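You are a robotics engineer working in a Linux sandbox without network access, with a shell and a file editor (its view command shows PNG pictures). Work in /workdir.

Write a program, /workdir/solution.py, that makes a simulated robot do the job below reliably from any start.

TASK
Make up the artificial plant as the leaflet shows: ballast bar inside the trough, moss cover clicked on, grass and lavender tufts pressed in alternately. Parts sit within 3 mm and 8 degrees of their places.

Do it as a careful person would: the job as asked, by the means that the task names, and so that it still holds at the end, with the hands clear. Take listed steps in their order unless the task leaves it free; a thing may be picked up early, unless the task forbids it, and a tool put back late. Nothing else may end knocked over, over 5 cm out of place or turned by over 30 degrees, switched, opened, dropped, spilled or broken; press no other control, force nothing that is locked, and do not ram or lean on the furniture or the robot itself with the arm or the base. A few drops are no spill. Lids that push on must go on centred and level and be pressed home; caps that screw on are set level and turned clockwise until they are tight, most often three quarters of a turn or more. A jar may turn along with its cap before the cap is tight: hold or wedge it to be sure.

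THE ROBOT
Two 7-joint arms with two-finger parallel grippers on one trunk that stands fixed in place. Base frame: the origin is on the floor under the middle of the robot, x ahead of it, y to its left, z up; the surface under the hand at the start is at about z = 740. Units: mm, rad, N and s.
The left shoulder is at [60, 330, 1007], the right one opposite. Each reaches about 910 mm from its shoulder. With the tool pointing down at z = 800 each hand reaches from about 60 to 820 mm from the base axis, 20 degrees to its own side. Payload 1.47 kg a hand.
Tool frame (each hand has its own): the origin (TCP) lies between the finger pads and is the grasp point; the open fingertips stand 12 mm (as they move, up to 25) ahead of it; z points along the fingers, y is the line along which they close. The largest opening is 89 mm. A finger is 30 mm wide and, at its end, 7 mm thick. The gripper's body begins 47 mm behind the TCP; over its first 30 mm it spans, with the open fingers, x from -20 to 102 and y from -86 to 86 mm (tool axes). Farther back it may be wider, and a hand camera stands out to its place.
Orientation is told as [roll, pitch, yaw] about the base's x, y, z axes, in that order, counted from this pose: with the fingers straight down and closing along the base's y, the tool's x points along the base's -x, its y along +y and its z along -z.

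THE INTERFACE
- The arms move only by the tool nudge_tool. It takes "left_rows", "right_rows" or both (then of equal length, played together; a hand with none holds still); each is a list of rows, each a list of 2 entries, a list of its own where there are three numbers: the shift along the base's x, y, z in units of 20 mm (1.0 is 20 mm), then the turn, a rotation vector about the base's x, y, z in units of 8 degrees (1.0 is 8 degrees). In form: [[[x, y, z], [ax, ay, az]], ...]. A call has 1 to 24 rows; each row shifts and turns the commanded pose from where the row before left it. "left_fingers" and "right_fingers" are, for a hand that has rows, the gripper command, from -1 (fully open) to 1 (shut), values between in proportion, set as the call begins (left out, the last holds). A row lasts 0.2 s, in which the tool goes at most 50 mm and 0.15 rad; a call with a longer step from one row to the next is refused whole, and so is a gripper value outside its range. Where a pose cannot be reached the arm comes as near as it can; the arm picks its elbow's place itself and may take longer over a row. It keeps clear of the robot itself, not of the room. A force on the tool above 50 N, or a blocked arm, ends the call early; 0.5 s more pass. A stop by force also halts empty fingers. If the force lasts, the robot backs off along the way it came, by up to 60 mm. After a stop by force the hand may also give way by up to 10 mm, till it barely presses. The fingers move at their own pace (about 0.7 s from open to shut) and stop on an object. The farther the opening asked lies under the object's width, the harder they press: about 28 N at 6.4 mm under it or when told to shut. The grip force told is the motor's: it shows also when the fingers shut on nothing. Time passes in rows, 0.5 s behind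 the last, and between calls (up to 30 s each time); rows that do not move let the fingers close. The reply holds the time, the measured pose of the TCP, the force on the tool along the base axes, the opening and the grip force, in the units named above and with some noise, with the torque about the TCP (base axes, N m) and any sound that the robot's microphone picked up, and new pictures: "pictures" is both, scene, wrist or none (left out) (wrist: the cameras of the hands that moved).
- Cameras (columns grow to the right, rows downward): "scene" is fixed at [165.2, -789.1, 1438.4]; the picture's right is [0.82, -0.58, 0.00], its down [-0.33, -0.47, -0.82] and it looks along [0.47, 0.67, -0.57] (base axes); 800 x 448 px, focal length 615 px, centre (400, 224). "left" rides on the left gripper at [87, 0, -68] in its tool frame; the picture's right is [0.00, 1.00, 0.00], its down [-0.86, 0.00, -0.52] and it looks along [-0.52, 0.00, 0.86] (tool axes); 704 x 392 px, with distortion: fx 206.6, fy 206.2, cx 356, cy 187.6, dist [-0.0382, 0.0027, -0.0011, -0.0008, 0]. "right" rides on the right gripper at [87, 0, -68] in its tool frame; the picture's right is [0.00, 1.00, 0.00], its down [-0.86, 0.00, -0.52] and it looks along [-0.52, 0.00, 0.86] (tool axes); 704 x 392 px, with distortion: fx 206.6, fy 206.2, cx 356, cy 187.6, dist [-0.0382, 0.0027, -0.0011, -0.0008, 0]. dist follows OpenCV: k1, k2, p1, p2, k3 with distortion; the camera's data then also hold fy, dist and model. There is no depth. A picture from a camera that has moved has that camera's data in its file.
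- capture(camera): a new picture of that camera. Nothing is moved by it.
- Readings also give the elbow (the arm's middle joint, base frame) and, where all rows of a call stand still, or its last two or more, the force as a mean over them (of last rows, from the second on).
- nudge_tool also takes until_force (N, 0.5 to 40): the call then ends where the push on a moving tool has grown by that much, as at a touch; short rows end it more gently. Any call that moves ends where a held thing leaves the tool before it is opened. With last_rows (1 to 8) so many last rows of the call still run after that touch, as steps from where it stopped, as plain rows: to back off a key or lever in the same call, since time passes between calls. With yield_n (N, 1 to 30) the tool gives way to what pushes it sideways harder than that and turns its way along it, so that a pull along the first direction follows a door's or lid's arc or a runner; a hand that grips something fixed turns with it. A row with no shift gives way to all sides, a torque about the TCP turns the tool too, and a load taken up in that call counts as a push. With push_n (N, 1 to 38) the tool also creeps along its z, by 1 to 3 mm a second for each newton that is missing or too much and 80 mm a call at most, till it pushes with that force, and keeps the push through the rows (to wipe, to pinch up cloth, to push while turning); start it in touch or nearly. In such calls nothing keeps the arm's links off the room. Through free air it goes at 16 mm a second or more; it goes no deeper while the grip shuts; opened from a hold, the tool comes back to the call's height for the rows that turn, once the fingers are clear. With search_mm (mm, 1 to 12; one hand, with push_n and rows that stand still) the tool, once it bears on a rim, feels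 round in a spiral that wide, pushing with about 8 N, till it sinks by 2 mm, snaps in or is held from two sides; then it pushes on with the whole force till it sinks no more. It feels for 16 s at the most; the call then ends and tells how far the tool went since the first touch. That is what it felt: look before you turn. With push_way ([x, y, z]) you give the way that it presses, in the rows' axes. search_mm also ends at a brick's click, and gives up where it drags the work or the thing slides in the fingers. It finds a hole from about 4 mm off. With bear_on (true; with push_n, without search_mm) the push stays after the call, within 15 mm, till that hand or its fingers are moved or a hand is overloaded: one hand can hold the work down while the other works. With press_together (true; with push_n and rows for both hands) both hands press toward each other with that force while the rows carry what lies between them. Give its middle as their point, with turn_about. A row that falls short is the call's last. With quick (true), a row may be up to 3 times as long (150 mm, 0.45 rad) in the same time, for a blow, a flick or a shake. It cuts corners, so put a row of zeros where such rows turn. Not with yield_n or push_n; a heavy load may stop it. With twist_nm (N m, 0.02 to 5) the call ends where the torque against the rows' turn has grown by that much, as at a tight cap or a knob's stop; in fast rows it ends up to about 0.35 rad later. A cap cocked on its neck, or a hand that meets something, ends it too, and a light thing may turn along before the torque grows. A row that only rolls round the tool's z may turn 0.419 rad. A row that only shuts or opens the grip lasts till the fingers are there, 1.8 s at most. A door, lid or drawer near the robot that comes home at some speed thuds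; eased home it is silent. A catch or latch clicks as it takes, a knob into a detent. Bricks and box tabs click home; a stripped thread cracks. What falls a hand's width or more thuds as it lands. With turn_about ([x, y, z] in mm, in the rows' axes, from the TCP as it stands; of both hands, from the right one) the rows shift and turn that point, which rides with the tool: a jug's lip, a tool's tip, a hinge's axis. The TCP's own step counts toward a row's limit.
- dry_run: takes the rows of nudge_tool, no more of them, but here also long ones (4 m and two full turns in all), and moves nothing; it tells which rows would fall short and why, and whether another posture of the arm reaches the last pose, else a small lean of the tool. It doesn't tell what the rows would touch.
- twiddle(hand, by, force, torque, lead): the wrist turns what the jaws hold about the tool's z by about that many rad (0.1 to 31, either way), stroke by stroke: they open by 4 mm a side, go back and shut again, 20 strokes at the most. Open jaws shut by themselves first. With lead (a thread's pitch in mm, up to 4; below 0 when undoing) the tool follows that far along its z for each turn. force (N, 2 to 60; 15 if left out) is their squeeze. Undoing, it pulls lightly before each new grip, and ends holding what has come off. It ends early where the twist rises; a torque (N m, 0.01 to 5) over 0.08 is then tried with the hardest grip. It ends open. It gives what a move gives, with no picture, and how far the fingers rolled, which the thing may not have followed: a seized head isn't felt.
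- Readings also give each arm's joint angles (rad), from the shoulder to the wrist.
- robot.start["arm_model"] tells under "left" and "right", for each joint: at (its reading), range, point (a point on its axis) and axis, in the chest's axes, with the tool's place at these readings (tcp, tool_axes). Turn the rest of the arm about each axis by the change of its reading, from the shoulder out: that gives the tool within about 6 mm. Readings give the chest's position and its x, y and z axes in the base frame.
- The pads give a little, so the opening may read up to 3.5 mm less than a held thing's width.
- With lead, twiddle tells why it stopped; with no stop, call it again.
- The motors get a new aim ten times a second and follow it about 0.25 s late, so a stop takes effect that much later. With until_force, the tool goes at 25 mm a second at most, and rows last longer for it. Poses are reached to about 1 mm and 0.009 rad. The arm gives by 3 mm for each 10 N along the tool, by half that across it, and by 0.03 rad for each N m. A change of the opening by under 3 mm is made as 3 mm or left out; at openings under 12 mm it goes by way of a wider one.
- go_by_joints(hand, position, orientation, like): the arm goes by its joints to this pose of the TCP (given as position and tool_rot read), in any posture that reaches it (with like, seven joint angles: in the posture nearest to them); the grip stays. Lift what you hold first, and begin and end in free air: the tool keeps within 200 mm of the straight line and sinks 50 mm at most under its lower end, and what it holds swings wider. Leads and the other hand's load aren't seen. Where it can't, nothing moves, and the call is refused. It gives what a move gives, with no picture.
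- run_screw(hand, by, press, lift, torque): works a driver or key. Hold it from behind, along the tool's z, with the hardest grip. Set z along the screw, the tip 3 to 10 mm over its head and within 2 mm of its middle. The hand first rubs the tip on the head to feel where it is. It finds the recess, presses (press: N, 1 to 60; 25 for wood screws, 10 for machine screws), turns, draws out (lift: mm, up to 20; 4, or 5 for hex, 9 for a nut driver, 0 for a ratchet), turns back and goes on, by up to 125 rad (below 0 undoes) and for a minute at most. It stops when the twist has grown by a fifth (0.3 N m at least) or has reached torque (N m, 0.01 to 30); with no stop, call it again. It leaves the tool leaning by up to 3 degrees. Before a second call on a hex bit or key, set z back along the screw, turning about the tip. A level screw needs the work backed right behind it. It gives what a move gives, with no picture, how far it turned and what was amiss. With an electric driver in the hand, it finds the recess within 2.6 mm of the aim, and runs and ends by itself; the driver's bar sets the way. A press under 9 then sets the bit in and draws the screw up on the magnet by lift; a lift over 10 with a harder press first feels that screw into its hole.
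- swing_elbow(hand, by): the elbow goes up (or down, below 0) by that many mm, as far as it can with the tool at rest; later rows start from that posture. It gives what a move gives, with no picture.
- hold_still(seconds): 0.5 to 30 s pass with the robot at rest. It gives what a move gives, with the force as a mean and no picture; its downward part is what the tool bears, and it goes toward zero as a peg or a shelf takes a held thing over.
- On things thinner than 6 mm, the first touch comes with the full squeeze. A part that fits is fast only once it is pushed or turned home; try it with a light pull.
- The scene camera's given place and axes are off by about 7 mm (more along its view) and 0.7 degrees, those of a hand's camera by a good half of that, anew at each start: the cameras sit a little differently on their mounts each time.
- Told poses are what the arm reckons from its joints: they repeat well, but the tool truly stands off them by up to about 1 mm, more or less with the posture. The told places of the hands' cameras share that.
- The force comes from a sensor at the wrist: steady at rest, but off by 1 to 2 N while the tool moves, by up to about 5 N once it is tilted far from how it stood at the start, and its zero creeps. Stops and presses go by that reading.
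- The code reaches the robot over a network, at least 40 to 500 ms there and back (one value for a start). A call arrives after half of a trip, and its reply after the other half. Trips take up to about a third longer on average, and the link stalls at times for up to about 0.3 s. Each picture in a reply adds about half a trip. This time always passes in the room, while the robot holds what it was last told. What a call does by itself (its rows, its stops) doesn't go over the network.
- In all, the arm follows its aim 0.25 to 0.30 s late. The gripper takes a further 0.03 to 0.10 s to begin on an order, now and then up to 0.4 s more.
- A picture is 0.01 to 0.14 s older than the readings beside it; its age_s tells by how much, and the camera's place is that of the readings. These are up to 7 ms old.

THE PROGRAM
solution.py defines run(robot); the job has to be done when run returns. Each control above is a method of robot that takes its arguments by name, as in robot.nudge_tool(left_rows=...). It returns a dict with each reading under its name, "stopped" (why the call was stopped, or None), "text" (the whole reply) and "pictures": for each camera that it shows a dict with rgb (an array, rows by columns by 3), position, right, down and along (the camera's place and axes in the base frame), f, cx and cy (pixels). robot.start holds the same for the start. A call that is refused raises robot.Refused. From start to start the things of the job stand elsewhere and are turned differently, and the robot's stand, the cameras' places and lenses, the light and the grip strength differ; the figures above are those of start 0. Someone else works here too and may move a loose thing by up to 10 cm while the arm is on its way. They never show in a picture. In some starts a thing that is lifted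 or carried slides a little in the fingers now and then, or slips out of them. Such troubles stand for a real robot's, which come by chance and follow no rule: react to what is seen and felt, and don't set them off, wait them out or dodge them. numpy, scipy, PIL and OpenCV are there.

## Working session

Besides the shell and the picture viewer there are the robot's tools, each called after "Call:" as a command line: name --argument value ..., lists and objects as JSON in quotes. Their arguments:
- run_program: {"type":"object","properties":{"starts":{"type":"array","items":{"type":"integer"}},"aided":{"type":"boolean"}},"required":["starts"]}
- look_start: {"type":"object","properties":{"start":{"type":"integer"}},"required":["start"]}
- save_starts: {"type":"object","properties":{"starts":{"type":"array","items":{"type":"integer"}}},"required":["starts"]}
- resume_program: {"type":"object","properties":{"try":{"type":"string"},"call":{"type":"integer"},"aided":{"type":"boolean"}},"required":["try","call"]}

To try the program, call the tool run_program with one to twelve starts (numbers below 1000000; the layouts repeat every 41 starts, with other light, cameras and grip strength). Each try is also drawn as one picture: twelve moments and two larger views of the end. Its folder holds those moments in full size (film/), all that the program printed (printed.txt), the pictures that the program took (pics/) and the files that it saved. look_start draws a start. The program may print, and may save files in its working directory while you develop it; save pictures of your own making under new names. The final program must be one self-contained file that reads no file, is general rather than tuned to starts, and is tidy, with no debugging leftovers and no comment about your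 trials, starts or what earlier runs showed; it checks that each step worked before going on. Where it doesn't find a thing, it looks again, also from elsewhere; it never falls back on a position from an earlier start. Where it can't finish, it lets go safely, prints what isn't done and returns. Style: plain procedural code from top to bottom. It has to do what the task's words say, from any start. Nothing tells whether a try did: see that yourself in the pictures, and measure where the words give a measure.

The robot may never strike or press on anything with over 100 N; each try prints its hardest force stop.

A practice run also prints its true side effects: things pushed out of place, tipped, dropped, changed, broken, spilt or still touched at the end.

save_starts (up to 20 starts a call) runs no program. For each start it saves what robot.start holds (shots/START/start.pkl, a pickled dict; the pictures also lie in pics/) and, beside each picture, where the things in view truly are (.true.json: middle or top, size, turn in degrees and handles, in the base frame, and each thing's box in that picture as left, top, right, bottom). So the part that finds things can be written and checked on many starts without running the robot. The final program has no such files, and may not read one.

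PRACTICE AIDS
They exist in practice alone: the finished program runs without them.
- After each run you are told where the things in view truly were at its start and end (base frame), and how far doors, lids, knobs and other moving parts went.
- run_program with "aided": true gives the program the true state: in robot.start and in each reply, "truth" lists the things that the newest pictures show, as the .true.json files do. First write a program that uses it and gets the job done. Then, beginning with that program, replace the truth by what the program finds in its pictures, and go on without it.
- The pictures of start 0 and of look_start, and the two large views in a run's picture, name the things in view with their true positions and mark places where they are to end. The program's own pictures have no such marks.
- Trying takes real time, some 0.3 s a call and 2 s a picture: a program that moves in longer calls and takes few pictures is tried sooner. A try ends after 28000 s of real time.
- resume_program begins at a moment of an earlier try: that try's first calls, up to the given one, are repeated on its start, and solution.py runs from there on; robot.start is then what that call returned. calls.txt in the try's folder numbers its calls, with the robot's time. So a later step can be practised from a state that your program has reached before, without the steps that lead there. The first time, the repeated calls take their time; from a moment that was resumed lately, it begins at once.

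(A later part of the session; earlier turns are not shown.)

```bash
cd /workdir && sed -n 620,1130p solution.py
```

```text
def slope(tuft):
    return np.arcsin(tuft["axes"][2, 0])


def planted(numbers=None, planter=None):
    """The tufts that stand in the planter's sockets."""
    numbers = state["planted"] if numbers is None else numbers
    return [tuft_at(KINDS[number % 2], on(planter or state["things"]["planter"], SOCKETS[number] - SEATED * UP), UP)
            for number in numbers]


def tuft_scores(views, tips, directions):
    """For each guess at a tuft's place, how well the views bear it out as grass and as lavender."""
    s, t = np.array(COLLAR + STEMS + HEAD + BESIDE).T
    collar, stems, head, beside = np.split(np.arange(len(s)), np.cumsum([len(COLLAR), len(STEMS), len(HEAD)]))
    total, weight = np.zeros((2, len(tips))), np.full(len(tips), 0.25)
    for view in views:
        sight = tips + 45 * directions - camera(view)[0]
        across = np.cross(directions, unit(sight))
        broadside = np.linalg.norm(across, axis=1)
        rows, columns, seen = pixels(view, tips[:, None] + s[:, None] * directions[:, None]
                                     + t[:, None] * (across / broadside[:, None])[:, None])
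        seen &= likeness(view, "slate")[rows, columns] < 0.5
        green, blade, bloom = (likeness(view, name)[rows, columns] * seen for name in ("green", "blade", "bloom"))
        plant = np.maximum(green, bloom)
        smooth = np.minimum(green, -blade)
        stalk = smooth[:, collar].mean(axis=1) * broadside + plant[:, collar].mean(axis=1) * (1 - broadside)
        spill = (plant[:, beside] + seen[:, beside]).mean(axis=1) * broadside
        grass = (green + blade)[:, np.r_[stems, head]].mean(axis=1)
        lavender = plant[:, stems].mean(axis=1) + np.maximum(bloom, 0.3 * green - 0.7 * seen)[:, head].mean(axis=1)
        match = (0.35 + 0.65 * broadside) * (stalk + np.array([grass, lavender])) - 0.7 * spill
        nearness = (300 / np.linalg.norm(sight, axis=1)).clip(0, 2) ** 2
        total += nearness * match / 3
        weight += nearness * (0.2 + 0.8 * seen.mean(axis=1))
    return total / weight


def unrest(tips, directions):
    """A malus for hanging in the air or being sunk in the table. A fallen tuft may also stand on its head."""
    s, radius = np.array([2.0, 13, 66]), np.array([2.0, 7, 16])
    points = tips[:, None] + s[:, None] * directions[:, None]
    heights = points[..., 2] - TABLE - radius * np.sqrt(1 - directions[:, 2:] ** 2)
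    rise = np.maximum(heights[:, :2].min(axis=1), heights[:, 2])
    rise = np.where(directions[:, 2] < -0.97, tips[:, 2] - 90 - TABLE, rise)
    propped = np.zeros(len(tips), bool)
    for box in state["things"].values():
        near = np.abs(within(box, points)[..., :2]) < np.array(SIZE[box["kind"]][:2]) / 2 + 20
        propped |= near.all(axis=2).any(axis=1)
    sunk = 0.03 * np.maximum(-1 - heights.min(axis=1), 0)
    afloat = np.minimum(0.02 * np.abs(rise), np.where(propped, 0.04, 1))
    steep = np.minimum(np.abs(directions[:, 2] - 0.1) - 0.45, 0.97 - np.abs(directions[:, 2])).clip(0, 0.2)
    return sunk + afloat + steep


def overlap(tips, directions, tufts):
    """A malus for running through the tufts that are already known."""
    points = tips[:, None] + np.array([15.0, 30, 45])[:, None] * directions[:, None]
    return sum(0.25 * (1 - distance(tuft, points).min(axis=1) / 8).clip(0, 1) for tuft in tufts)


def best_tuft(views, heads, slopes, known):
    """The best match for a tuft whose head is at one of these places, and its score."""
    dice = state["dice"]
    heads = heads[dice.integers(len(heads), size=3200)]
    slopes = dice.choice(np.array(slopes) * DEG, len(heads))
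    headings = dice.uniform(0, 2 * np.pi, len(heads))
    directions = np.column_stack([np.cos(slopes) * np.cos(headings), np.cos(slopes) * np.sin(headings), np.sin(slopes)])
    middles = heads - 23 * directions
    for spread in (8, 6, 4.5, 3, 2, 1.5, 1, 0.7, 0.5):
        tips = middles - 45 * directions
        scores = tuft_scores(views, tips, directions) - unrest(tips, directions) - overlap(tips, directions, known)
        order = np.argsort(-scores.max(axis=0))[:int(8 + 6 * spread)]
        best, kind = order[0], scores[:, order[0]].argmax()
        found = dict(tuft_at(KINDS[kind], tips[best], directions[best]), score=scores[kind, best])
        parents = np.tile(order, 16)
        jitter = dice.normal(0, spread, (2, len(parents), 3)) * (np.arange(len(parents)) >= len(order))[:, None]
        middles = middles[parents] + jitter[0] * (0.7, 0.7, 0.4)
        directions = unit(directions[parents] + jitter[1] * (0.025, 0.025, 0.015))
    return found


def find_tufts(views, middle=WORK_MIDDLE, half=WORK_HALF, most=7):
    """All the tufts that the views show in a patch of the table, the clearest first.

    Seen end on, a standing tuft fits into any green patch, so it has to cover more green than a lying
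    one that matches about as well.
    """
    views = without(views, planted())
    places = np.vstack([ground(middle, half, z, 6).reshape(-1, 3) for z in (757, 770, 813)])
    foliage = np.maximum(evidence(views, "blade", places), evidence(views, "bloom", places))
    places, tufts = places[foliage > 0], []
    for _ in range(most + 3):
        places = places[np.maximum(evidence(views, "blade", places), evidence(views, "bloom", places)) > 0]
        if len(places) < 3 or len(tufts) == most:
            break
        tuft = best_tuft(views, places, LYING + STANDING, tufts)
        if tuft["score"] < 0.1:
            break
        if abs(slope(tuft)) > 1.0:
            near = np.argsort(np.linalg.norm(places - along(tuft, 68.0), axis=1))[:150]
            rivals = tuft, best_tuft(views, places[near], LYING, tufts)
            tuft = max((rival for rival in rivals if rival["score"] > tuft["score"] - 0.18),
                       key=lambda rival: silhouette(views, rival)(rival["origin"][None], rival["axes"].T[:1]))
        tufts.append(tuft)
        views = without(views, [tuft], 0)
    return tufts


def collar_outline(tuft, eye):
    """Points on the outline of a tuft's peg and collar as seen from the eye, and the way outward from each."""
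    sight = within(tuft, eye) - (15, 0, 0)
    across, axis = unit(np.cross((1, 0, 0), sight)), np.array([1.0, 0, 0])
    beyond = unit(np.cross(sight, across))
    beyond *= -np.sign(beyond[0])
    s = np.r_[np.arange(4, 8.5, 1.0), np.arange(14, 31, 1.0)]
    points = [s[:, None] * axis + side * np.interp(s, *PROFILE)[:, None] * across for side in (-1, 1)]
    outward = [np.tile(side * across, (len(s), 1)) for side in (-1, 1)]
    fan = np.array([np.cos(a) * beyond + np.sin(a) * across for a in np.linspace(-1, 1, 7)])
    return np.vstack(points + [3.3 * axis + 3.3 * fan]), np.vstack(outward + [fan])


def search(score, leeway):
    """The shift and turn, within about the leeway, that scores best; score rates many of them at once."""
    tries = state["dice"].normal(0, 1, (800, 6)) * leeway
    for spread in (0.5, 0.3, 0.2, 0.1, 0.05, 0):
        best = tries[np.argsort(0.004 * np.sum((tries / (leeway + 1e-9)) ** 2, axis=1) - score(tries))[:25]]
        tries = np.vstack([best, np.repeat(best, 12, axis=0) + state["dice"].normal(0, spread, (300, 6)) * leeway])
    return best[0]


def settle_tuft(tuft, views, leeway, pivot, whole):
    """Moves a tuft to where the views show its peg and collar, and if whole, its leaves as well.

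    It turns about the point that lies the length of pivot from its tip.
    """
    outlines = [(view, *collar_outline(tuft, camera(view)[0])) for view in views]
    hinge = np.array([pivot, 0.0, 0.0])

    def moved(local, changes):
        return on(tuft, local + changes[:, None, :3] + np.cross(changes[:, None, 3:], local - hinge))

    def score(changes):
        total = np.zeros(len(changes))
        for view, local, outward in outlines:
            image = cv2.GaussianBlur(likeness(view, "green"), (0, 0), 1.2)
            for side in (-1, 1):
                rows, columns, seen = pixels(view, moved(local + 2 * side * outward, changes))
                total -= side * (image[rows, columns] * seen).mean(axis=1) / (2 * len(views))
        if whole:
            ends = moved(np.array([(0.0, 0, 0), (1, 0, 0)]), changes)
            total += 1.5 * tuft_scores(views, ends[:, 0], unit(ends[:, 1] - ends[:, 0]))[KINDS.index(tuft["kind"])]
        return total

    change = search(score, np.array(leeway, float))
    return dict(shifted(tuft, change + np.r_[hinge - turn(change[3:]) @ hinge, 0, 0, 0]), score=score(change[None])[0])


def silhouette(views, tuft):
    """A function that rates guesses near a tuft's place by how much of the plant's colour they cover in the views."""
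    sights, middle = [], along(tuft, 30.0)
    for view in views:
        eye = camera(view)[0]
        plane = middle + ground((0, 0), (75, 75), 0, 2.5).reshape(-1, 3) @ frame(middle - eye, (1, 2, 3)).T
        rows, columns, seen = pixels(view, plane)
        sights.append((eye, unit(plane[seen] - eye).T, likeness(view, tuft["kind"])[rows, columns][seen]))

    def score(tips, directions):
        total = np.zeros(len(tips))
        for eye, rays, colour in sights:
            start = tips - eye
            start_ray, axis_ray = start @ rays, directions @ rays
            start_axis = np.sum(start * directions, axis=1)[:, None]
            s = ((start_ray * axis_ray - start_axis) / (1.001 - axis_ray ** 2)).clip(3, 63)
            squared = np.sum(start ** 2, axis=1)[:, None] + s * (2 * start_axis + s) - (start_ray + s * axis_ray) ** 2
            total += (0.5 + (1.1 * np.interp(s, *PROFILE) - np.sqrt(np.abs(squared))) / 4).clip(0, 1) @ colour
        return total / (280 * len(views))

    return score


def sharpness(view, points):
    """How fast the colour changes along each row of points."""
    red, blue, green = (sample(view["tint"][..., k], project(view, points)) for k in range(3))
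    colour = np.exp([green + red, green, green + blue])
    return np.linalg.norm(ndimage.gaussian_filter1d(colour, 4, order=1, mode="nearest"), axis=0)


def trace_peg(view, tuft):
    """Pixels on the middle line of a tuft's peg and collar, and the pixel of its tip (or None).

    It goes by their edges, since a gleam on the collar takes the green out of one side of it.
    """
    sight, axis = unit(along(tuft, 15.0) - camera(view)[0]), tuft["axes"][:, 0]
    across, steps, middle = unit(np.cross(axis, sight)), np.arange(-40, 41) / 8, []
    for s in np.r_[np.arange(4.0, 10, 1.5) if abs(sight @ axis) < 0.5 else [], np.arange(15.0, 30, 2)]:
        points, radius = along(tuft, s) + np.outer(steps, across), np.interp(s, *PROFILE)
        match = sharpness(view, points - radius * across) * sharpness(view, points + radius * across)
        spot = project(view, points[match.argmax()])
        if 0 < match.argmax() < len(steps) - 1 and sample(likeness(view, "green"), spot[None]) > -0.5:
            middle.append(spot)
    points = along(tuft, 4 - np.arange(60) / 4)
    end = sharpness(view, points).argmax()
    return np.reshape(middle, (-1, 2)), project(view, points[end]) if 0 < end < len(points) - 1 else None


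def peg_misfit(view, tuft, trace, extra=0):
    """By how many pixels a trace lies off the tuft's middle line, and its end off the tuft's rounded tip."""
    middle, tip = trace
    ball, collar = project(view, along(tuft, np.array([3.5, 30])), extra)
    ahead = unit(ball - collar)
    radius = 3.2 * view["lens"][0] / np.linalg.norm(along(tuft, 3.5) - camera(view)[0])
    return np.r_[(middle - ball) @ (-ahead[1], ahead[0]), [] if tip is None else [2 * ((tip - ball) @ ahead - radius)]]


def fit_peg(tuft, own, views):
    """Moves a held tuft to where its own hand's camera and the other hand's show its peg and collar.

    The other camera may be off a little. The result carries the number of views that "agree" with it.
    """
    scale, change = np.array([4, 3, 3, 0, 0.1, 0.1, 2, 2, 0, 0, 0, 0]), np.zeros(12)

    def misfits(values):
        moved = shifted(tuft, (values * scale)[:6])
        return [peg_misfit(view, moved, trace, 0 if view is own else (values * scale)[6:])
                for view, trace in zip([own] + views, traces)]

    for _ in range(3):
        traces = [trace_peg(view, shifted(tuft, (change * scale)[:6])) for view in [own] + views]
        change = least_squares(lambda values: np.concatenate(misfits(values) + [0.3 * values]), change,
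                               loss="soft_l1", f_scale=0.4).x
    agree = sum(len(misfit) > 7 and np.median(np.abs(misfit)) < 1.5 for misfit in misfits(change)[1:])
    return dict(shifted(tuft, (change * scale)[:6]), agree=agree)


# ---------------------------------------------------------------- keeping clear of things

# CAMERA and PALM are in the tool's axes. LOW is a height that clears what lies flat on the table.
# MEETING is the stretch of the table over which the hands pass tufts to each other.
CAMERA = np.array([87.0, 0.0, -68.0])
PALM = np.vstack([lattice(spans, 18) for spans in (
    [(-22, 22), (-52, 52), (-64, -47)], [(-38, 38), (-52, 52), (-190, -82)],
    [(72, 104), (-16, 16), (-98, -62)], [(-62, -38), (-20, 20), (-120, -80)])]
    + [lattice([(-45, 45), (-45, 45), (-300, -210)], 40)])
LOW = 772.0
MEETING = np.array([(475.0, y, 790.0) for y in (0, 120, 240)])


def fingertips(opening):
    """How far the fingertips stand ahead of the tool's origin."""
    return np.interp(opening, (0, 14, 33, 45, 60, OPEN), (24.5, 25.3, 24.5, 23.4, 20.8, 12.4))


def hand_shape(opening):
    """Points all over the gripper, in its own axes."""
    tip, pad = fingertips(opening), opening / 2
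    finger = np.vstack([lattice([(-15, 15), (pad, pad + 7), (tip - 7, tip)], 8),
                        lattice([(-15, 15), (pad, pad + 14), (tip - 40, tip - 9)], 11),
                        lattice([(-15, 15), (pad + 14, pad + 28), (tip - 54, tip - 44)], 16),
                        lattice([(-15, 15), (pad + 28, 60 + 0.3 * opening), (-50, -33)], 18)])
    return np.vstack([finger, finger * (1, -1, 1), PALM])


def distance(thing, points):
    """How far each point is from a thing; below zero inside it."""
    local = within(thing, points)
    if thing["kind"] in KINDS:
        s = local[..., 0].clip(0, 90)
        beyond = np.stack([np.abs(local[..., 0] - 45) - 45,
                           np.linalg.norm(local[..., 1:], axis=-1) - np.interp(s, *PROFILE)], axis=-1)
    else:
        half = np.array(SIZE[thing["kind"]]) / 2
        beyond = np.abs(local + half[2] * UP) - half
    return np.linalg.norm(np.maximum(beyond, 0), axis=-1) + np.minimum(beyond.max(axis=-1), 0)


def others(*but):
    """Everything on the table but these."""
    things = [*state["things"].values(), *state["tufts"], *planted()]
    return [thing for thing in things if not any(thing is spared for spared in but)]


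def clearance(points, things):
    """The least room between the points and the things; the leaflet is given a wider berth."""
    return min([distance(thing, points).min() - 8 * (thing["kind"] == "leaflet") for thing in things], default=100.0)


def room(position, axes, opening, things):
    return clearance(position + hand_shape(opening) @ axes.T, things)


def relative(thing, position, axes):
    return dict(thing, origin=(thing["origin"] - position) @ axes, axes=axes.T @ thing["axes"])


def absolute(thing, position, axes):
    return dict(thing, origin=position + axes @ thing["origin"], axes=axes @ thing["axes"])


def hand_pose(held, place):
    """The pose of the hand that brings what it holds to a place."""
    axes = place["axes"] @ held["axes"].T
    return place["origin"] - axes @ held["origin"], axes


def bulk(hand):
    """Points all over the gripper and what it holds, in its own axes."""
    held = state["held"][hand]
    return np.vstack([hand_shape(gap(hand))] + ([body(held)] if held else []))


def top(thing):
    return body(thing)[:, 2].max()


def skyline():
    """The height of the highest thing on the table, the leaflet aside."""
    return max([top(thing) for thing in others() if thing["kind"] != "leaflet"] + [TOP["planter"]])


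def flight_height(hand, axes, floor=None):
    """The height from which on the hand, turned like this, passes over the skyline or a lower floor."""
    return (floor or skyline()) + 14 - (bulk(hand) @ axes[2]).min()


def way_over(hand, position, axes, floor, step, farthest=np.inf):
    """Poses that lead up to clear the floor and across, to the pose or over it."""
    start = state["aim"][hand]
    first, last = ((overhead(hand, place, spin, flight_height(hand, spin, floor)), spin)
                   for place, spin in (start, (position, axes)))
    second, third = ((np.minimum(place, (farthest, np.inf, np.inf)), spin) for place, spin in (first, last))
    across = [(at_height(place, max(place[2], flight_height(hand, spin, floor))), spin)
              for place, spin in route(hand, second, third, step)]
    return line(start, first, step), line(first, second, step) + across + line(third, last, step)


def travel(hand, position, axes):
    """Goes up, across over everything and round the leaflet, and ends at the pose or over it.

    What the hand holds is carried slowly and no higher than need be, so that a fall does little harm.
    """
    points, sky = bulk(hand), skyline()
    step = 20 if state["held"][hand] else 38
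    floors = [LOW, TOP["planter"]] if state["held"][hand] and not state["setback"] else []
    for floor, farthest in [(floor, np.inf) for floor in floors + [sky]] + [(sky, 520)]:
        upward, across = way_over(hand, position, axes, floor, step, farthest)
        taller = [thing for thing in others() if top(thing) > floor + 4]
        if min(clearance(place + points @ spin.T, taller) for place, spin in across) > (24 if floor < sky else 6):
            break
    if not play(hand, upward + across):
        raise Setback(f"the {hand} hand was stopped on its way")
    if not arrived(hand) and not by_joints(hand, *across[-1]):
        raise Setback(f"the {hand} hand does not get to where it should be")


def park(hand):
    spot = np.array([400.0, 480 * SIDE[hand], 1000.0])
    if np.linalg.norm(pose(hand)[0] - spot) > 10:
        travel(hand, spot, hand_down(0.0))


def outward(hand, point):
    return bearing(point - shoulder(hand))


def look_from(hand, position, axes, past_load=True):
    """A view from this pose, or from as near to it as is safe."""
    position = overhead(hand, position, axes, flight_height(hand, axes))
    leaflet = [state["things"][name] for name in state["things"] if name == "leaflet"]
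    while clearance(position + bulk(hand) @ axes.T, leaflet) < 10:
        position = position + (-6, 0, 6)
    travel(hand, position, axes)
    return look(hand, past_load)


# ---------------------------------------------------------------- looking the table over

def table_views(attempt):
    """Views of the whole table from both hands; each attempt takes them from somewhere else."""
    side, views = (260, 150, 380)[attempt % 3], []
    for hand in HANDS:
        for x, pitch in ((400, 12), (590, 25)):
            travel(hand, np.array([x, side * SIDE[hand], 1030.0]), hand_down(0.0, pitch * DEG))
            views.append(snapshot(hand))
        park(hand)
    return views


def survey():
    """Finds everything that is on the table, afresh. The bar may be out of sight in the trough."""
    for _ in range(3):
        views = table_views(state["surveys"])
        state["surveys"] += 1
        things = {"leaflet": find_leaflet(views)}
        views = without(views, [things["leaflet"]] if things["leaflet"] else [])
        raised = []
        for kind in state["parts"] + ["rack"]:
            things[kind] = find_box(kind, without(views, raised)) or (state["things"].get(kind) if raised else None)
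            if kind in ("bar", "cover") and things[kind] and askew(things[kind]):
                raised.append(things[kind])
        missing = [kind for kind in state["parts"] if not things[kind] and kind != "bar"]
        if missing:
            continue
        if "planter" in things:
            things["planter"] = fit_rings(things["planter"], views, (10, 10, 0, 0, 0, 0.05))
        state["things"] = {kind: thing for kind, thing in things.items() if thing}
        state["tufts"] = find_tufts(views, most=7 - len(state["planted"]))
        state["views"] = views
        return
    raise Setback(f"the {missing[0]} is nowhere to be seen")


def look_over(hand, box, aside=0):
    """A view from above with a box's whole length in it."""
    heading = outward(hand, box["origin"])
    heading += wrap(bearing(box["axes"][:, 0]) - heading, np.pi)
    axes = hand_down(heading, 15 * DEG)
    eye = box["origin"] + SIZE[box["kind"]][0] * (0.15 * level(heading) + 0.8 * UP)
    eye += aside * axes[:, 1] * np.sign(axes[:, 1] @ (shoulder(hand) - eye))
    return look_from(hand, eye - axes @ CAMERA, axes)


def measure(hand, kind):
    """Finds a box exactly; one that lies askew takes a second view."""
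    box = state["things"][kind]
    for _ in range(3):
        views = [look_over(hand, box, aside) for aside in ((110, 0) if askew(box) else (0,))]
        found = find_box(kind, views, box["origin"], (300, 300))
        if found is None:
            break
        if kind in ("cover", "planter"):
            found = fit_rings(found, views, (4, 4, 0, 0, 0, 0.03))
        state["things"][kind] = found
        if apart(found, box) < 20 and askew(found) <= askew(box):
            return found
        box = found
    raise Setback(f"the {kind} is not where it was")


def calibrate(hand, kind):
    """Finds how a hand's camera sits on its mount, from three views of the rings on the cover."""
    park("left")
    box = measure("right", kind)
    if hand == "left":
        park("right")
    middle = min(on(box, SOCKETS[2:5]), key=lambda socket: np.linalg.norm(socket - shoulder(hand)))
    heading = outward(hand, middle) + (0, 15, -15)[state["attempt"] % 3] * DEG
    for pitch in (0, 15, 28, 40):
        turns = [hand_down(heading, pitch * DEG) @ turn([0, 0, angle * DEG]) for angle in (85, 0, -85)]
        poses = [(middle - axes @ (40, 0, 105 + pitch), axes) for axes in turns]
        if all(stretch(hand, *place) < 636 for place in poses):
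            break
    views = [look_from(hand, *place) for place in poses]
    for _ in range(2):
        box = fit_rings(box, views, (10, 10, 0, 0, 0, 0.05), with_mount=True)
        state["mount"][hand] = state["mount"][hand] + box["mount"]
    if len(box["rings"]) < 10 or box["error"] > 0.5:
        state["mount"][hand] = np.zeros(6)
        raise Setback(f"the {hand} camera's views of the {kind} do not agree")
    state["things"][kind] = box


def check_unmoved(views):
    """Makes sure that the boxes in these views still are where they were."""
    for kind, box in state["things"].items():
        if kind != "leaflet":
            length, width, _ = SIZE[kind]
            half_top = lattice([(0, length / 2 - 12), (12 - width / 2, width / 2 - 12), (0, 0)], 10)
            for end in (-1, 1):
                bare = evidence(views, "table", on(box, half_top * (end, 1, 1)))
                if np.count_nonzero(bare) > 30 and np.mean(bare[bare != 0] > 0) > 0.4:
                    raise Setback(f"the {kind} has been moved")


# ---------------------------------------------------------------- taking up and putting down

def grasp(hand, thing, position, axes, opening, widths):
    """Comes in along the fingers, shuts them on a thing and makes sure that they hold it."""
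    travel(hand, position - 75 * axes[:, 2], axes)
    near = position - 30 * axes[:, 2]
    if state["aim"][hand][0][2] > position[2] + 90 or abs(gap(hand) - opening) > 3:
        set_fingers(hand, opening)
    poses = line(state["aim"][hand], (position - 55 * axes[:, 2], axes), 25) + [(near, axes)]
    if not (play(hand, poses, until_force=8) and move(hand, position, step=4, until_force=7)):
        if np.linalg.norm(pose(hand)[0] - position) > 3:
            raise Setback(f"something is in the way of the fingers at the {thing['kind']}")
        nudge(hand, UP)
    width = set_fingers(hand, widths[0] - 6 if widths[0] > 20 else 0)
    if not widths[0] < width < widths[1]:
        set_fingers(hand, opening)
        raise Setback(f"the fingers did not shut on the {thing['kind']}")
    play(hand, [], opening=0, rest=2)
    state["held"][hand] = dict(relative(thing, *pose(hand)), width=width)
    state["things"].pop(thing["kind"], None)
    state["tufts"] = [tuft for tuft in state["tufts"] if tuft is not thing]


def release(hand, opening):
    """Lets go, draws back along the fingers and opens them wide once they are over everything."""
    state["held"][hand] = None
    set_fingers(hand, opening)
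    position, axes = state["aim"][hand]
    back = position - 35 * axes[:, 2]
    play(hand, line((position, axes), (back, axes), 12)
         + line((back, axes), (overhead(hand, back, axes, flight_height(hand, axes)), axes), 30))
    play(hand, [], opening=OPEN, rest=2)


def lower(hand, position, axes, force, beyond):
    """Brings the hand down to a pose, and a little beyond till it feels a touch. Gives how high over it that was."""
```

```bash
cd /workdir && sed -n 1130,1590p solution.py
```

```text
    """Brings the hand down to a pose, and a little beyond till it feels a touch. Gives how high over it that was."""
    travel(hand, position, axes)
    if state["aim"][hand][0][2] < position[2] + 14 or move(hand, position + 12 * UP, step=5, until_force=force + 3):
        move(hand, position - beyond * UP, step=2, until_force=force)
    check_hold(hand)
    return pose(hand)[0][2] - position[2]


def free_places(hand, held):
    """Places on the table for what a hand holds, those with the most room first."""
    kind, things, places = held["kind"], others(), []
    spots = ground((520, 0), (180, 480), TABLE, 20).reshape(-1, 3)
    spots = spots[evidence(state["views"], "table", spots) > -0.9] if kind in KINDS else spots
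    start = absolute(held, *pose(hand))
    for heading in np.arange(0, 360, 30) * DEG:
        axes = frame(UP, level(heading))
        if kind in KINDS:
            spine = spots[:, None] + np.outer((-45, -20, 0, 25, 45), level(heading)) + 15 * UP
            ends, user, wanted = spine[:, [1]], "left", 85
        else:
            spine = spots[:, None] + np.outer(np.linspace(-0.5, 0.5, 9) * SIZE[kind][0], level(heading)) + 15 * UP
            ends, user, wanted = spine[:, [1, 7] if kind in ("trough", "planter") else [4]], "right", 150
        space = np.min([distance(thing, spine).min(axis=1) - 60 * (thing["origin"][2] > 780 and thing["kind"] in KINDS)
                        for thing in things] + [spine[..., 0].min(axis=1) - 250], axis=0)
        far = np.linalg.norm((ends - shoulder(user))[..., :2], axis=-1)
        cost = (np.maximum(wanted - space, 0) + 3 * np.maximum(55 - space, 0) + 3 * np.maximum(far.max(axis=1) - 620, 0)
                + 3 * np.maximum(330 - far.min(axis=1), 0) + 0.03 * np.linalg.norm(spots - start["origin"], axis=1)
                + 3 * abs(wrap(heading - bearing(start["axes"][:, 0]))))
        if kind in ("trough", "planter"):
            to_meeting = np.linalg.norm((spine[:, :, None] - MEETING)[..., :2], axis=-1).min(axis=(1, 2))
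            cost += np.maximum(200 - to_meeting, 0)
        if kind in KINDS:
            cost += 60 * (np.cos(heading - np.arctan2(*(spots - shoulder("left"))[:, 1::-1].T)) > 0.3)
        places += [(cost[k], spots[k], axes) for k in np.flatnonzero(space > 45)]
    return sorted(places, key=lambda place: place[0])


def resting_poses(held, spot, axes):
    """The ways in which the held thing can be set down at a place, the gentlest first."""
    if held["kind"] not in KINDS:
        return [dict(held, origin=at_height(spot, TOP[held["kind"]]), axes=axes)]
    places = []
    for angle, flip in itertools.product((10.6, 25, -10, 40, -25, 55, -40, -55, 70), (0, np.pi)):
        place = dict(held, axes=axes @ turn([0, -angle * DEG, 0]) @ turn([flip, 0, 0]))
        lowest = np.min(np.array(PROFILE[0]) * np.sin(angle * DEG) - np.array(PROFILE[1]) * np.cos(angle * DEG))
        places.append(dict(place, origin=at_height(spot - 45 * axes[:, 0], TABLE - lowest)))
    return places


def put_down_plan(hand, held, tried):
    """A place for what the hand holds that is away from those tried, with the hand's pose there."""
    for _, spot, axes in free_places(hand, held):
        if all(np.linalg.norm(spot - other) > 100 for other in tried):
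            for place in resting_poses(held, spot, axes):
                position, spin = hand_pose(held, place)
                if (spin[2, 2] < -0.75 and stretch(hand, position + 60 * UP, spin) < 625
                        and (position + hand_shape(gap(hand)) @ spin.T)[:, 2].min() > TABLE
                        and room(position, spin, min(gap(hand) + 18, OPEN), others()) > 8
                        and reachable(hand, position, spin)):
                    return spot, axes, place
    raise Setback(f"there is no room to put the {held['kind']} down")


def put_down(hand):
    """Sets what the hand holds down where there is room, and where the hand that needs it next can reach."""
    held, tried = state["held"][hand], []
    if held["kind"] in KINDS:
        held = between_fingers(held)
    for _ in range(3):
        spot, axes, place = put_down_plan(hand, held, tried)
        position, spin = hand_pose(held, place)
        under = (position + hand_shape(gap(hand)) @ spin.T)[:, 2].min() - TABLE
        height = lower(hand, position, spin, 3, max(under - 4, 5))
        if height < 25:
            break
        tried.append(spot)
    if held["kind"] in KINDS:
        direction = axes @ turn([0, -LYING_SLOPE, 0])[:, 0]
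        state["tufts"].append(tuft_at(held["kind"], at_height(place["origin"], TABLE + 5), direction))
    else:
        state["things"][held["kind"]] = place
    release(hand, min(gap(hand) + 18, OPEN))


# How far under a box's top the fingertips take hold of it.
BITE = {"trough": 25, "planter": 32, "bar": 20, "cover": 9}


def box_grips(hand, box, bite, offsets, pitches):
    """Poses and openings with which a hand can take a box across its width, the best first."""
    width, things, grips = SIZE[box["kind"]][1], others(box), []
    for offset in offsets:
        for pitch in pitches:
            for heading in (0, np.pi):
                axes = box["axes"] @ hand_down(heading, pitch * DEG)
                tips = on(box, (offset, 0, 15 * abs(np.sin(pitch * DEG)) - bite))
                position = tips - fingertips(width) * axes[:, 2]
                for opening in (width + 20, width + 10):
                    space = room(position, axes, opening, things)
                    cost = abs(offset) + abs(pitch) + 3 * max(6 - space, 0) + (width + 20 - opening) / 2
                    if space > -1 and reachable(hand, position, axes, 637):
                        cost += abs(wrap(bearing(axes[:, 0]) - outward(hand, position)))
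                        grips.append((cost, position, axes, opening))
    return sorted(grips, key=lambda grip: grip[0])


def take_box(hand, box, grip):
    """Grasps a box, which the fingers square up between them."""
    width = SIZE[box["kind"]][1]
    grasp(hand, box, *grip[1:], (width - 4.5, width + 3))
    held = state["held"][hand]
    held.update(origin=held["origin"] * (1, 0, 1), axes=frame(held["axes"][:, 2], held["axes"][:, 0] * (1, 0, 1)))


def shift_box(kind):
    """Sets a box down where there is room round it and the right hand reaches it well."""
    offsets = {"bar": (0, -25, 25, -50, 50), "planter": (0, -20, 20, -40, 40)}.get(kind, (0, -40, 40, -80, 80))
    pitches = (0,) if kind == "cover" else (0, 15, -15, 28, -28)
    options = {hand: box_grips(hand, state["things"][kind], BITE[kind], offsets, pitches) for hand in HANDS}
    hand = min(HANDS, key=lambda hand: options[hand][0][0] + 10 * (hand == "left") if options[hand] else np.inf)
    park(OTHER[hand])
    box = measure(hand, kind)
    grips = box_grips(hand, box, BITE[kind], offsets, pitches)
    if not grips:
        raise Setback(f"neither hand can get hold of the {kind}")
    take_box(hand, box, grips[0])
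    put_down(hand)


# ---------------------------------------------------------------- the bar and the cover

BAR_BITE = 5.5  # how far the fingertips reach down the bar's sides
RIM_DEPTH = 8.0  # how deep they fit into the trough while they hold it
BAR_SEAT = 772.0  # the height of the seated bar's top
LIP = 7.5  # how deep the cover's lip goes into the trough


def fitting_plan(part, trough, bite, height):
    """A grip on a part with which the right hand can set it over the trough, its top at this height."""
    for grip in box_grips("right", part, bite, (0, -12, 12, -24, 24), (0,)):
        held = relative(part, *grip[1:3])
        for flip in (0, np.pi):
            place = {"origin": at_height(trough["origin"], height), "axes": trough["axes"] @ turn(flip * UP)}
            position, axes = hand_pose(held, place)
            if (reachable("right", position + 30 * UP, axes, 622)
                    and abs(wrap(bearing(axes[:, 0]) - outward("right", position))) < 2.5
                    and room(position, axes, grip[3], others(part, trough)) > 3):
                return grip, place
    return None


def lay_flat():
    """Sets the bar or the cover down on the bare table if it has come to lie on something else."""
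    for kind in ("cover", "bar"):
        if kind in state["things"] and askew(state["things"][kind]):
            shift_box(kind)


def ready_to_fit(kind, bite, height):
    """Measures the trough and a part, moving either nearer if need be. Gives the part, a grip and its place."""
    for _ in range(3):
        lay_flat()
        things = state["things"]
        if not fitting_plan(things[kind], things["trough"], bite, height):
            shift_box("trough" if box_grips("right", things[kind], bite, (0, -12, 12, -24, 24), (0,)) else kind)
            continue
        park("left")
        trough, part = measure("right", "trough"), measure("right", kind)
        plan = not askew(part) and fitting_plan(part, trough, bite, height)
        if plan:
            return part, *plan
    raise Setback(f"the right hand cannot bring the {kind} to the trough")


def check_trough(place):
    """Carries a part to beside its place and sees that the trough has stayed. Gives that view."""
    trough = state["things"]["trough"]
    position, axes = hand_pose(state["held"]["right"], place)
    aside = trough["axes"][:, 1] * np.sign(trough["axes"][:, 1] @ (shoulder("right") - position))
    view = look_from("right", at_height(position + state["dice"].uniform(115, 135) * aside, 880), axes, past_load=False)
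    check_hold("right")
    part = absolute(state["held"]["right"], *pose("right"))
    found = fit_box(trough, without([view], [part], 4), "trough", (3, 3, 0, 0, 0, 0.02), (2, 1, 0.7))
    if found["fit"] < 0.4 or apart(found, trough) > 7:
        raise Setback("the trough has been moved")
    return view


def feel_in(position, axes, offsets, depth):
    """Lowers what the right hand holds into a hole of this depth, whose mouth it should reach at the pose.

    Where it may have landed on the hole's bevel, a light and yielding push lets it slide in. Where it stays
    on the rim, it is lifted and tried at the next of the offsets. Gives how far off the hole was, or None.
    """
    travel("right", position, axes)
    state["hanging"] = force_at_rest("right")[2]
    state["heard"], touches, height = [], [], position[2] + 7
    for offset in offsets:
        over = at_height(position + offset, height), axes
        if not move("right", *over, step=5, rest=1, until_force=7):
            break
        state["aim"]["right"] = pose("right")
        if play("right", [over] + line(over, (position + offset - (depth + 5) * UP, axes), 1.5), until_force=4):
            break
        touches.append(pose("right")[0][2])
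        rim = max(touches + [position[2]])
        if touches[-1] > rim - 0.55 * depth and (len(touches) == 1 or touches[-1] < max(touches) - 1.2):
            play("right", [], rest=7, push_n=9, yield_n=1, push_way=[0, 0, -1])
            state["aim"]["right"] = pose("right")
        if pose("right")[0][2] < rim - 0.55 * depth:
            return at_height(pose("right")[0] - position, 0)
        height = rim + 6
        move("right", at_height(pose("right")[0], height), step=4)
    return None


def press_home(forces):
    """Presses down harder and harder till a snap is heard. Tells whether one was."""
    for force in forces:
        if not snapped():
            play("right", [], rest=8, push_n=force, push_way=[0, 0, -1])
    state["aim"]["right"] = pose("right")
    return snapped()


def snapped():
    return any("snap" in line for line in state["heard"])


def holds_fast():
    """Eases off the push and lifts by a few mm: a part that is fast takes up the trough's weight."""
    pressed = pose("right")[0][2]
    for _ in range(14):
        pull = state["hanging"] - force_at_rest("right")[2]
        if pull > 3 or pose("right")[0][2] > pressed + 6:
            break
        nudge("right", (2 - 0.3 * min(pull, 0)) * UP, step=1.5)
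    nudge("right", (pressed - pose("right")[0][2]) * UP, step=1.5)
    return pull > 3


def bar_end(view):
    """How far off its place the right camera shows the rear end of the bar that this hand holds.

    Going outward from the bar, that is the first clear edge; those of the room behind it may be sharper.
    """
    end = min(on(state["held"]["right"], [(-100, 0, 0), (100, 0, 0)]), key=lambda end: end[0])
    steps, edge = np.arange(-56, 57) / 8, end + np.outer(np.arange(-10, 11), (0, 1, 0))
    points = edge[:, None] + np.outer(steps, unit(np.cross(end - CAMERA, (0, 1, 0))))
    profile = sharpness(in_hand(view, "right"), points).mean(axis=0)
    first = np.argmax((profile > 0.3 * profile.max()) & (profile >= np.r_[profile[1:], 0]))
    return steps[first]


def tip_bar_over():
    """Stands the bar on one edge, past its balance, and draws the fingers out so that it settles on its next side."""
    held = state["held"]["right"]
    for (_, spot, axes), side in itertools.product(free_places("right", held), (-1, 1)):
        tipped = axes @ turn([side * 52 * DEG, 0, 0])
        position, spin = hand_pose(held, {"origin": at_height(spot, TABLE + 20) + 15 * tipped[:, 2], "axes": tipped})
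        away = 20 * unit(at_height(-spin[:, 2], 0))
        if room(position + away, spin, 40, others()) > 20 and all(
                reachable("right", position + shift, spin, 620) for shift in (0, away + 130 * UP)):
            if lower("right", position, spin, 2, 3) > 5:
                raise Setback("something is in the way of the bar")
            state["held"]["right"] = None
            set_fingers("right", 35)
            nudge("right", away, step=3)
            release("right", 35)
            return


def lower_bar():
    """Holds the bar by its top edges, as the fingers do not fit deep into the trough, and lets go over its seat."""
    bar, grip, place = ready_to_fit("bar", BAR_BITE, TOP["trough"] - RIM_DEPTH + BAR_BITE)
    take_box("right", bar, grip)
    if state["held"]["right"]["width"] < SIZE["bar"][1] - 1:
        tip_bar_over()
        raise Setback("the bar lay on its narrow side")
    end = bar_end(look("right"))
    if abs(bar_end(check_trough(place)) - end) > 1.5 + state["attempt"]:
        raise Setback("the bar has shifted in the fingers")
    height = lower("right", *hand_pose(state["held"]["right"], place), 3, 5)
    if not -3 < height < 4.5:
        raise Setback("the fingers do not come to rest on the trough's rim")
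    release("right", 35)


def bar_in_trough():
    """The bar's seat in the trough, and where along the trough the bar is seen."""
    trough = measure("right", "trough")
    seat, view = dict(trough, kind="bar", origin=at_height(trough["origin"], BAR_SEAT)), look("right")
    on_rib = [shifted(seat, (side * run, 0, 4, 0, -0.04 * side, 0)) for side in (-1, 1) for run in (10, 22, 34)]
    fits = [fit_box(guess, [view], "bar", (5, 3, 0, 0, 0, 0.03)) for guess in [seat] + on_rib]
    return seat, fits[0] if fits[0]["fit"] > 0.85 else max(fits, key=lambda seen: seen["fit"])


def push_bar_home(seat, side):
    """Slides a bar whose end lies on a rib of its seat along the trough, with the shut fingertips.

    Where they do not fit in behind its end, they drag it by its top.
    """
    first, last = (on(seat, (side * run, 0, fingertips(0) + z)) for run, z in ((128, 3), (108, -5)))
    heading = outward("right", first)
    axes = hand_down(heading + wrap(bearing(seat["axes"][:, 1]) - heading, np.pi))
    if not reachable("right", first + 40 * UP, axes) or room(first, axes, 0, others(state["things"]["trough"])) < 0:
        shift_box("trough")
        return
    set_fingers("right", 0)
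    if lower("right", first, axes, 4, 0) > 2:
        nudge("right", at_height(last - first, 0), step=1, push_n=8, push_way=[0, 0, -1])
        state["aim"]["right"] = pose("right")
    else:
        move("right", last, step=2, until_force=8)
    release("right", 0)


def put_bar_in():
    """The leaflet's first step. It is done once the bar is seen in its seat."""
    bar = state["things"].get("bar")
    if bar and distance(state["things"]["trough"], on(bar, (0, 0, -10))) > -4:
        lower_bar()
    state["things"].pop("bar", None)
    state["parts"] = ["cover", "trough"]
    for _ in range(4):
        seat, seen = bar_in_trough()
        off = within(seat, seen["origin"])[0]
        if seen["fit"] < 0.6:
            state["parts"].insert(0, "bar")
            raise Setback("the bar is not in the trough")
        if seen["fit"] > 0.85 and abs(off) < 2.5 and apart(seen, seat) < 4:
            return
        push_bar_home(seat, np.sign(off))
    raise Setback("the bar does not lie in its seat")


def click_cover_on():
    """The leaflet's second step. It is done once the cover has snapped, or is felt to be fast."""
    cover, grip, place = ready_to_fit("cover", BITE["cover"], TOP["planter"] + LIP)
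    take_box("right", cover, grip)
    view = check_trough(place)
    cover = absolute(state["held"]["right"], *pose("right"))
    seen = fit_rings(cover, [view], (5, 0.3, 3, 0, 0.1, 0.003))
    shift, lean = seen["origin"] - cover["origin"], swing(cover["axes"][:, 2], seen["axes"][:, 2])
    if len(seen["rings"]) < 3 or seen["error"] > 0.6 or np.linalg.norm(shift) > 4 or np.linalg.norm(lean) > 1.5 * DEG:
        raise Setback("the cover has shifted in the fingers")
    slide = shift @ pose("right")[1] * (1, 0, 1)
    if np.linalg.norm(slide) > 2:
        state["held"]["right"]["origin"] += slide
    offsets = np.array([(x, y, 0) for x in (0, 2, -2) for y in (0, 1.5, -1.5)])
    if feel_in(*hand_pose(state["held"]["right"], place), offsets @ place["axes"].T, LIP) is None:
        raise Setback("the cover does not find its seat")
    if not (press_home((27, 32)) or holds_fast()):
        raise Setback("the cover does not snap in")
    trough = state["things"].pop("trough")
    state["things"]["planter"] = dict(trough, kind="planter", origin=at_height(trough["origin"], TOP["planter"]))
    state["parts"] = ["planter"]
    release("right", 76)


# ---------------------------------------------------------------- the tufts

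# How far from its tip a tuft is held, and how one that stands upright sits in a hand that points down.
COLLAR_HOLD, HEAD_HOLD = 19, 64
UPRIGHT = tuft_at("grass", (0, 0, HEAD_HOLD), -UP)


def tuft_grip(hand, tuft, by_collar, things=None, least=1.5):
    """The best pose and opening for taking a tuft from the side, with its cost, or None.

    By the collar, the camera stays on the peg's side, which leaves the head free for the other hand.
    """
    things = [thing for thing in things or others(tuft) if distance(thing, along(tuft, 45.0)) < 190]
    hold, width = (COLLAR_HOLD, 14) if by_collar else (HEAD_HOLD, 32)
    if abs(slope(tuft)) > 1.0:
        direction = np.sign(slope(tuft)) * UP
        leans = {(True, False): (50,), (False, True): (-45, -30)}.get((direction[2] > 0, by_collar), ())
        rolls, tuft = np.arange(0, 360, 20), tuft_at(tuft["kind"], along(tuft, hold) - hold * direction, direction)
    elif by_collar:
        leans, rolls = (10, 2, -6, -14, 18), (0, -7, 7, -14, 14)
    else:
        leans, rolls = (10, -5, -20, 25, 40), (0, -12, 12, -24, 24)
    options = []
    for lean, roll, skew, flip in itertools.product(leans, rolls, (0, -9, 9), (0,) if by_collar else (0, 180)):
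        axes = (tuft["axes"] @ turn([roll * DEG, 0, 0]) @ turn([0, lean * DEG, 0]) @ DOWN_POSE
                @ turn([0, 0, (skew + flip) * DEG]))
        tilt = np.arccos(np.clip(-axes[2, 2], -1, 1)) / DEG
        for bite, slack in itertools.product((8, 6, 4, 2), (10, 6)):
            position = along(tuft, hold) - (fingertips(width) - bite) * axes[:, 2]
            cost = 0.25 * tilt + 0.6 * abs(skew) + (8 - bite) ** 2 / 3 + (10 - slack) + flip / 180
            options.append((cost, position, axes, width + 2 * slack))
    best = None
    for cost, position, axes, opening in sorted(options, key=lambda option: option[0]):
        if best and cost > best[0]:
            break
        shape = position + hand_shape(opening) @ axes.T
        if stretch(hand, position, axes) > 636 or shape[:, 2].min() < TABLE + 1.8:
            continue
        space = clearance(shape, things)
        cost += 2 * max(6 - space, 0) + 0.2 * max(stretch(hand, position, axes) - 615, 0)
        if space > least and (not best or cost < best[0]) and reachable(hand, position, axes, 636):
            best = cost, position, axes, opening
    return best


def pin_down(tuft, views):
    """A fallen tuft's exact place. It is taken to lie flat unless the views clearly show it propped up."""
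    direction = level(bearing(tuft["axes"][:, 0])) * np.cos(LYING_SLOPE) + UP * np.sin(LYING_SLOPE)
    flat = tuft_at(tuft["kind"], at_height(along(tuft, 45.0), 753) - 45 * direction, direction)
    flat = settle_tuft(flat, views, (4, 2, 0, 0, 0, 0.05), 30, True)
    propped = settle_tuft(tuft, views, (4, 2, 3, 0, 0.1, 0.05), 30, True)
    return propped if propped["score"] > flat["score"] + 0.26 or slope(tuft) < -1.0 else flat


def examine(hand, tuft, heading):
    """Finds a tuft and its neighbours exactly, from two places over it, which change with the attempts."""
    park(OTHER[hand])
    middle, axes = along(tuft, 45.0), hand_down(heading)
    spot = at_height(middle - (55, 55, 85, 30)[state["attempt"] % 4] * axes[:, 0], 870)
    aside = axes[:, 1] * np.sign(axes[:, 1] @ (shoulder(hand) - spot))
    views = [look_from(hand, spot + 90 * aside, axes), look_from(hand, spot, axes)]
    check_unmoved(views)
    found = [near for near in find_tufts(views, middle, (120, 120), 4) if near["score"] > 0.25]
    if not found:
        raise Setback(f"the {tuft['kind']} tuft is not where it was")
    found = [pin_down(near, views) if slope(near) < 1.0 and np.linalg.norm(along(near, 45.0) - middle) < 60 else near
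             for near in found]
    for near in found:
        gaps = [np.linalg.norm(along(known, 45.0) - along(near, 45.0)) for known in state["tufts"]]
        known = [k for k in np.argsort(gaps) if gaps[k] < 45 and not any(state["tufts"][k] is seen for seen in found)]
        if known:
            state["tufts"].pop(known[0])
        state["tufts"].append(near)
    state["tufts"] = [known for known in state["tufts"] if known is not tuft]
    return min(found, key=lambda near: np.linalg.norm(along(near, 45.0) - middle) + 50 * (near["kind"] != tuft["kind"]))


def sweep_plan(tuft):
    """The hand and its first and last pose for pushing a tuft along the table into the open, or None."""
    middle, points = along(tuft, 55.0), on(tuft, [(s, 0, 0) for s in (5, 30, 55, 80)])
    things = [thing for thing in others(tuft) if distance(thing, middle) < 260]
    firm = [thing for thing in things if thing["kind"] not in KINDS or top(thing) > LOW + 4]
    floor, shape, options = max(middle[2] - 14, TABLE) + 3, hand_shape(0), []
    for heading in np.arange(0, 360, 10) * DEG:
        way, across = level(heading), level(heading + np.pi / 2)
        spaces = [clearance(points + run * way, firm) for run in (0, 20, 70)]
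        if min(spaces) < min(spaces[0] - 2, 20) or (middle + 70 * way)[0] < 300:
            continue
        back = 30 + np.max((middle - points) @ way)
        for slant, pitch, aside in itertools.product((-115, -90, -65, 65, 90, 115), (0, -25, 25), (0, -8, 8)):
            axes = hand_down(heading + slant * DEG, pitch * DEG)
            spot = at_height(middle + aside * across - fingertips(0) * axes[:, 2], floor - (shape @ axes[2]).min())
            ploughed = np.cos(slant * DEG) * np.sin(slant * DEG) * across
            cost = 0.1 * abs(pitch) + 0.2 * abs(aside) - min(clearance(points + 70 * way - 50 * ploughed, things), 60)
            options.append((cost + state["dice"].uniform(0, 6), spot - back * way, spot + 55 * way, axes))
    for _, first, last, axes in sorted(options, key=lambda option: option[0]):
        path = np.vstack([place + shape @ axes.T for place in [first + 60 * UP, *np.linspace(first, last, 6)]])
        if room(first, axes, 0, things) > 2 and clearance(path, firm) > 2:
            for hand in sorted(HANDS, key=lambda hand: -SIDE[hand] * middle[1]):
                if reachable(hand, first, axes, 636) and reachable(hand, last, axes, 636):
                    return hand, first, last, axes
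```

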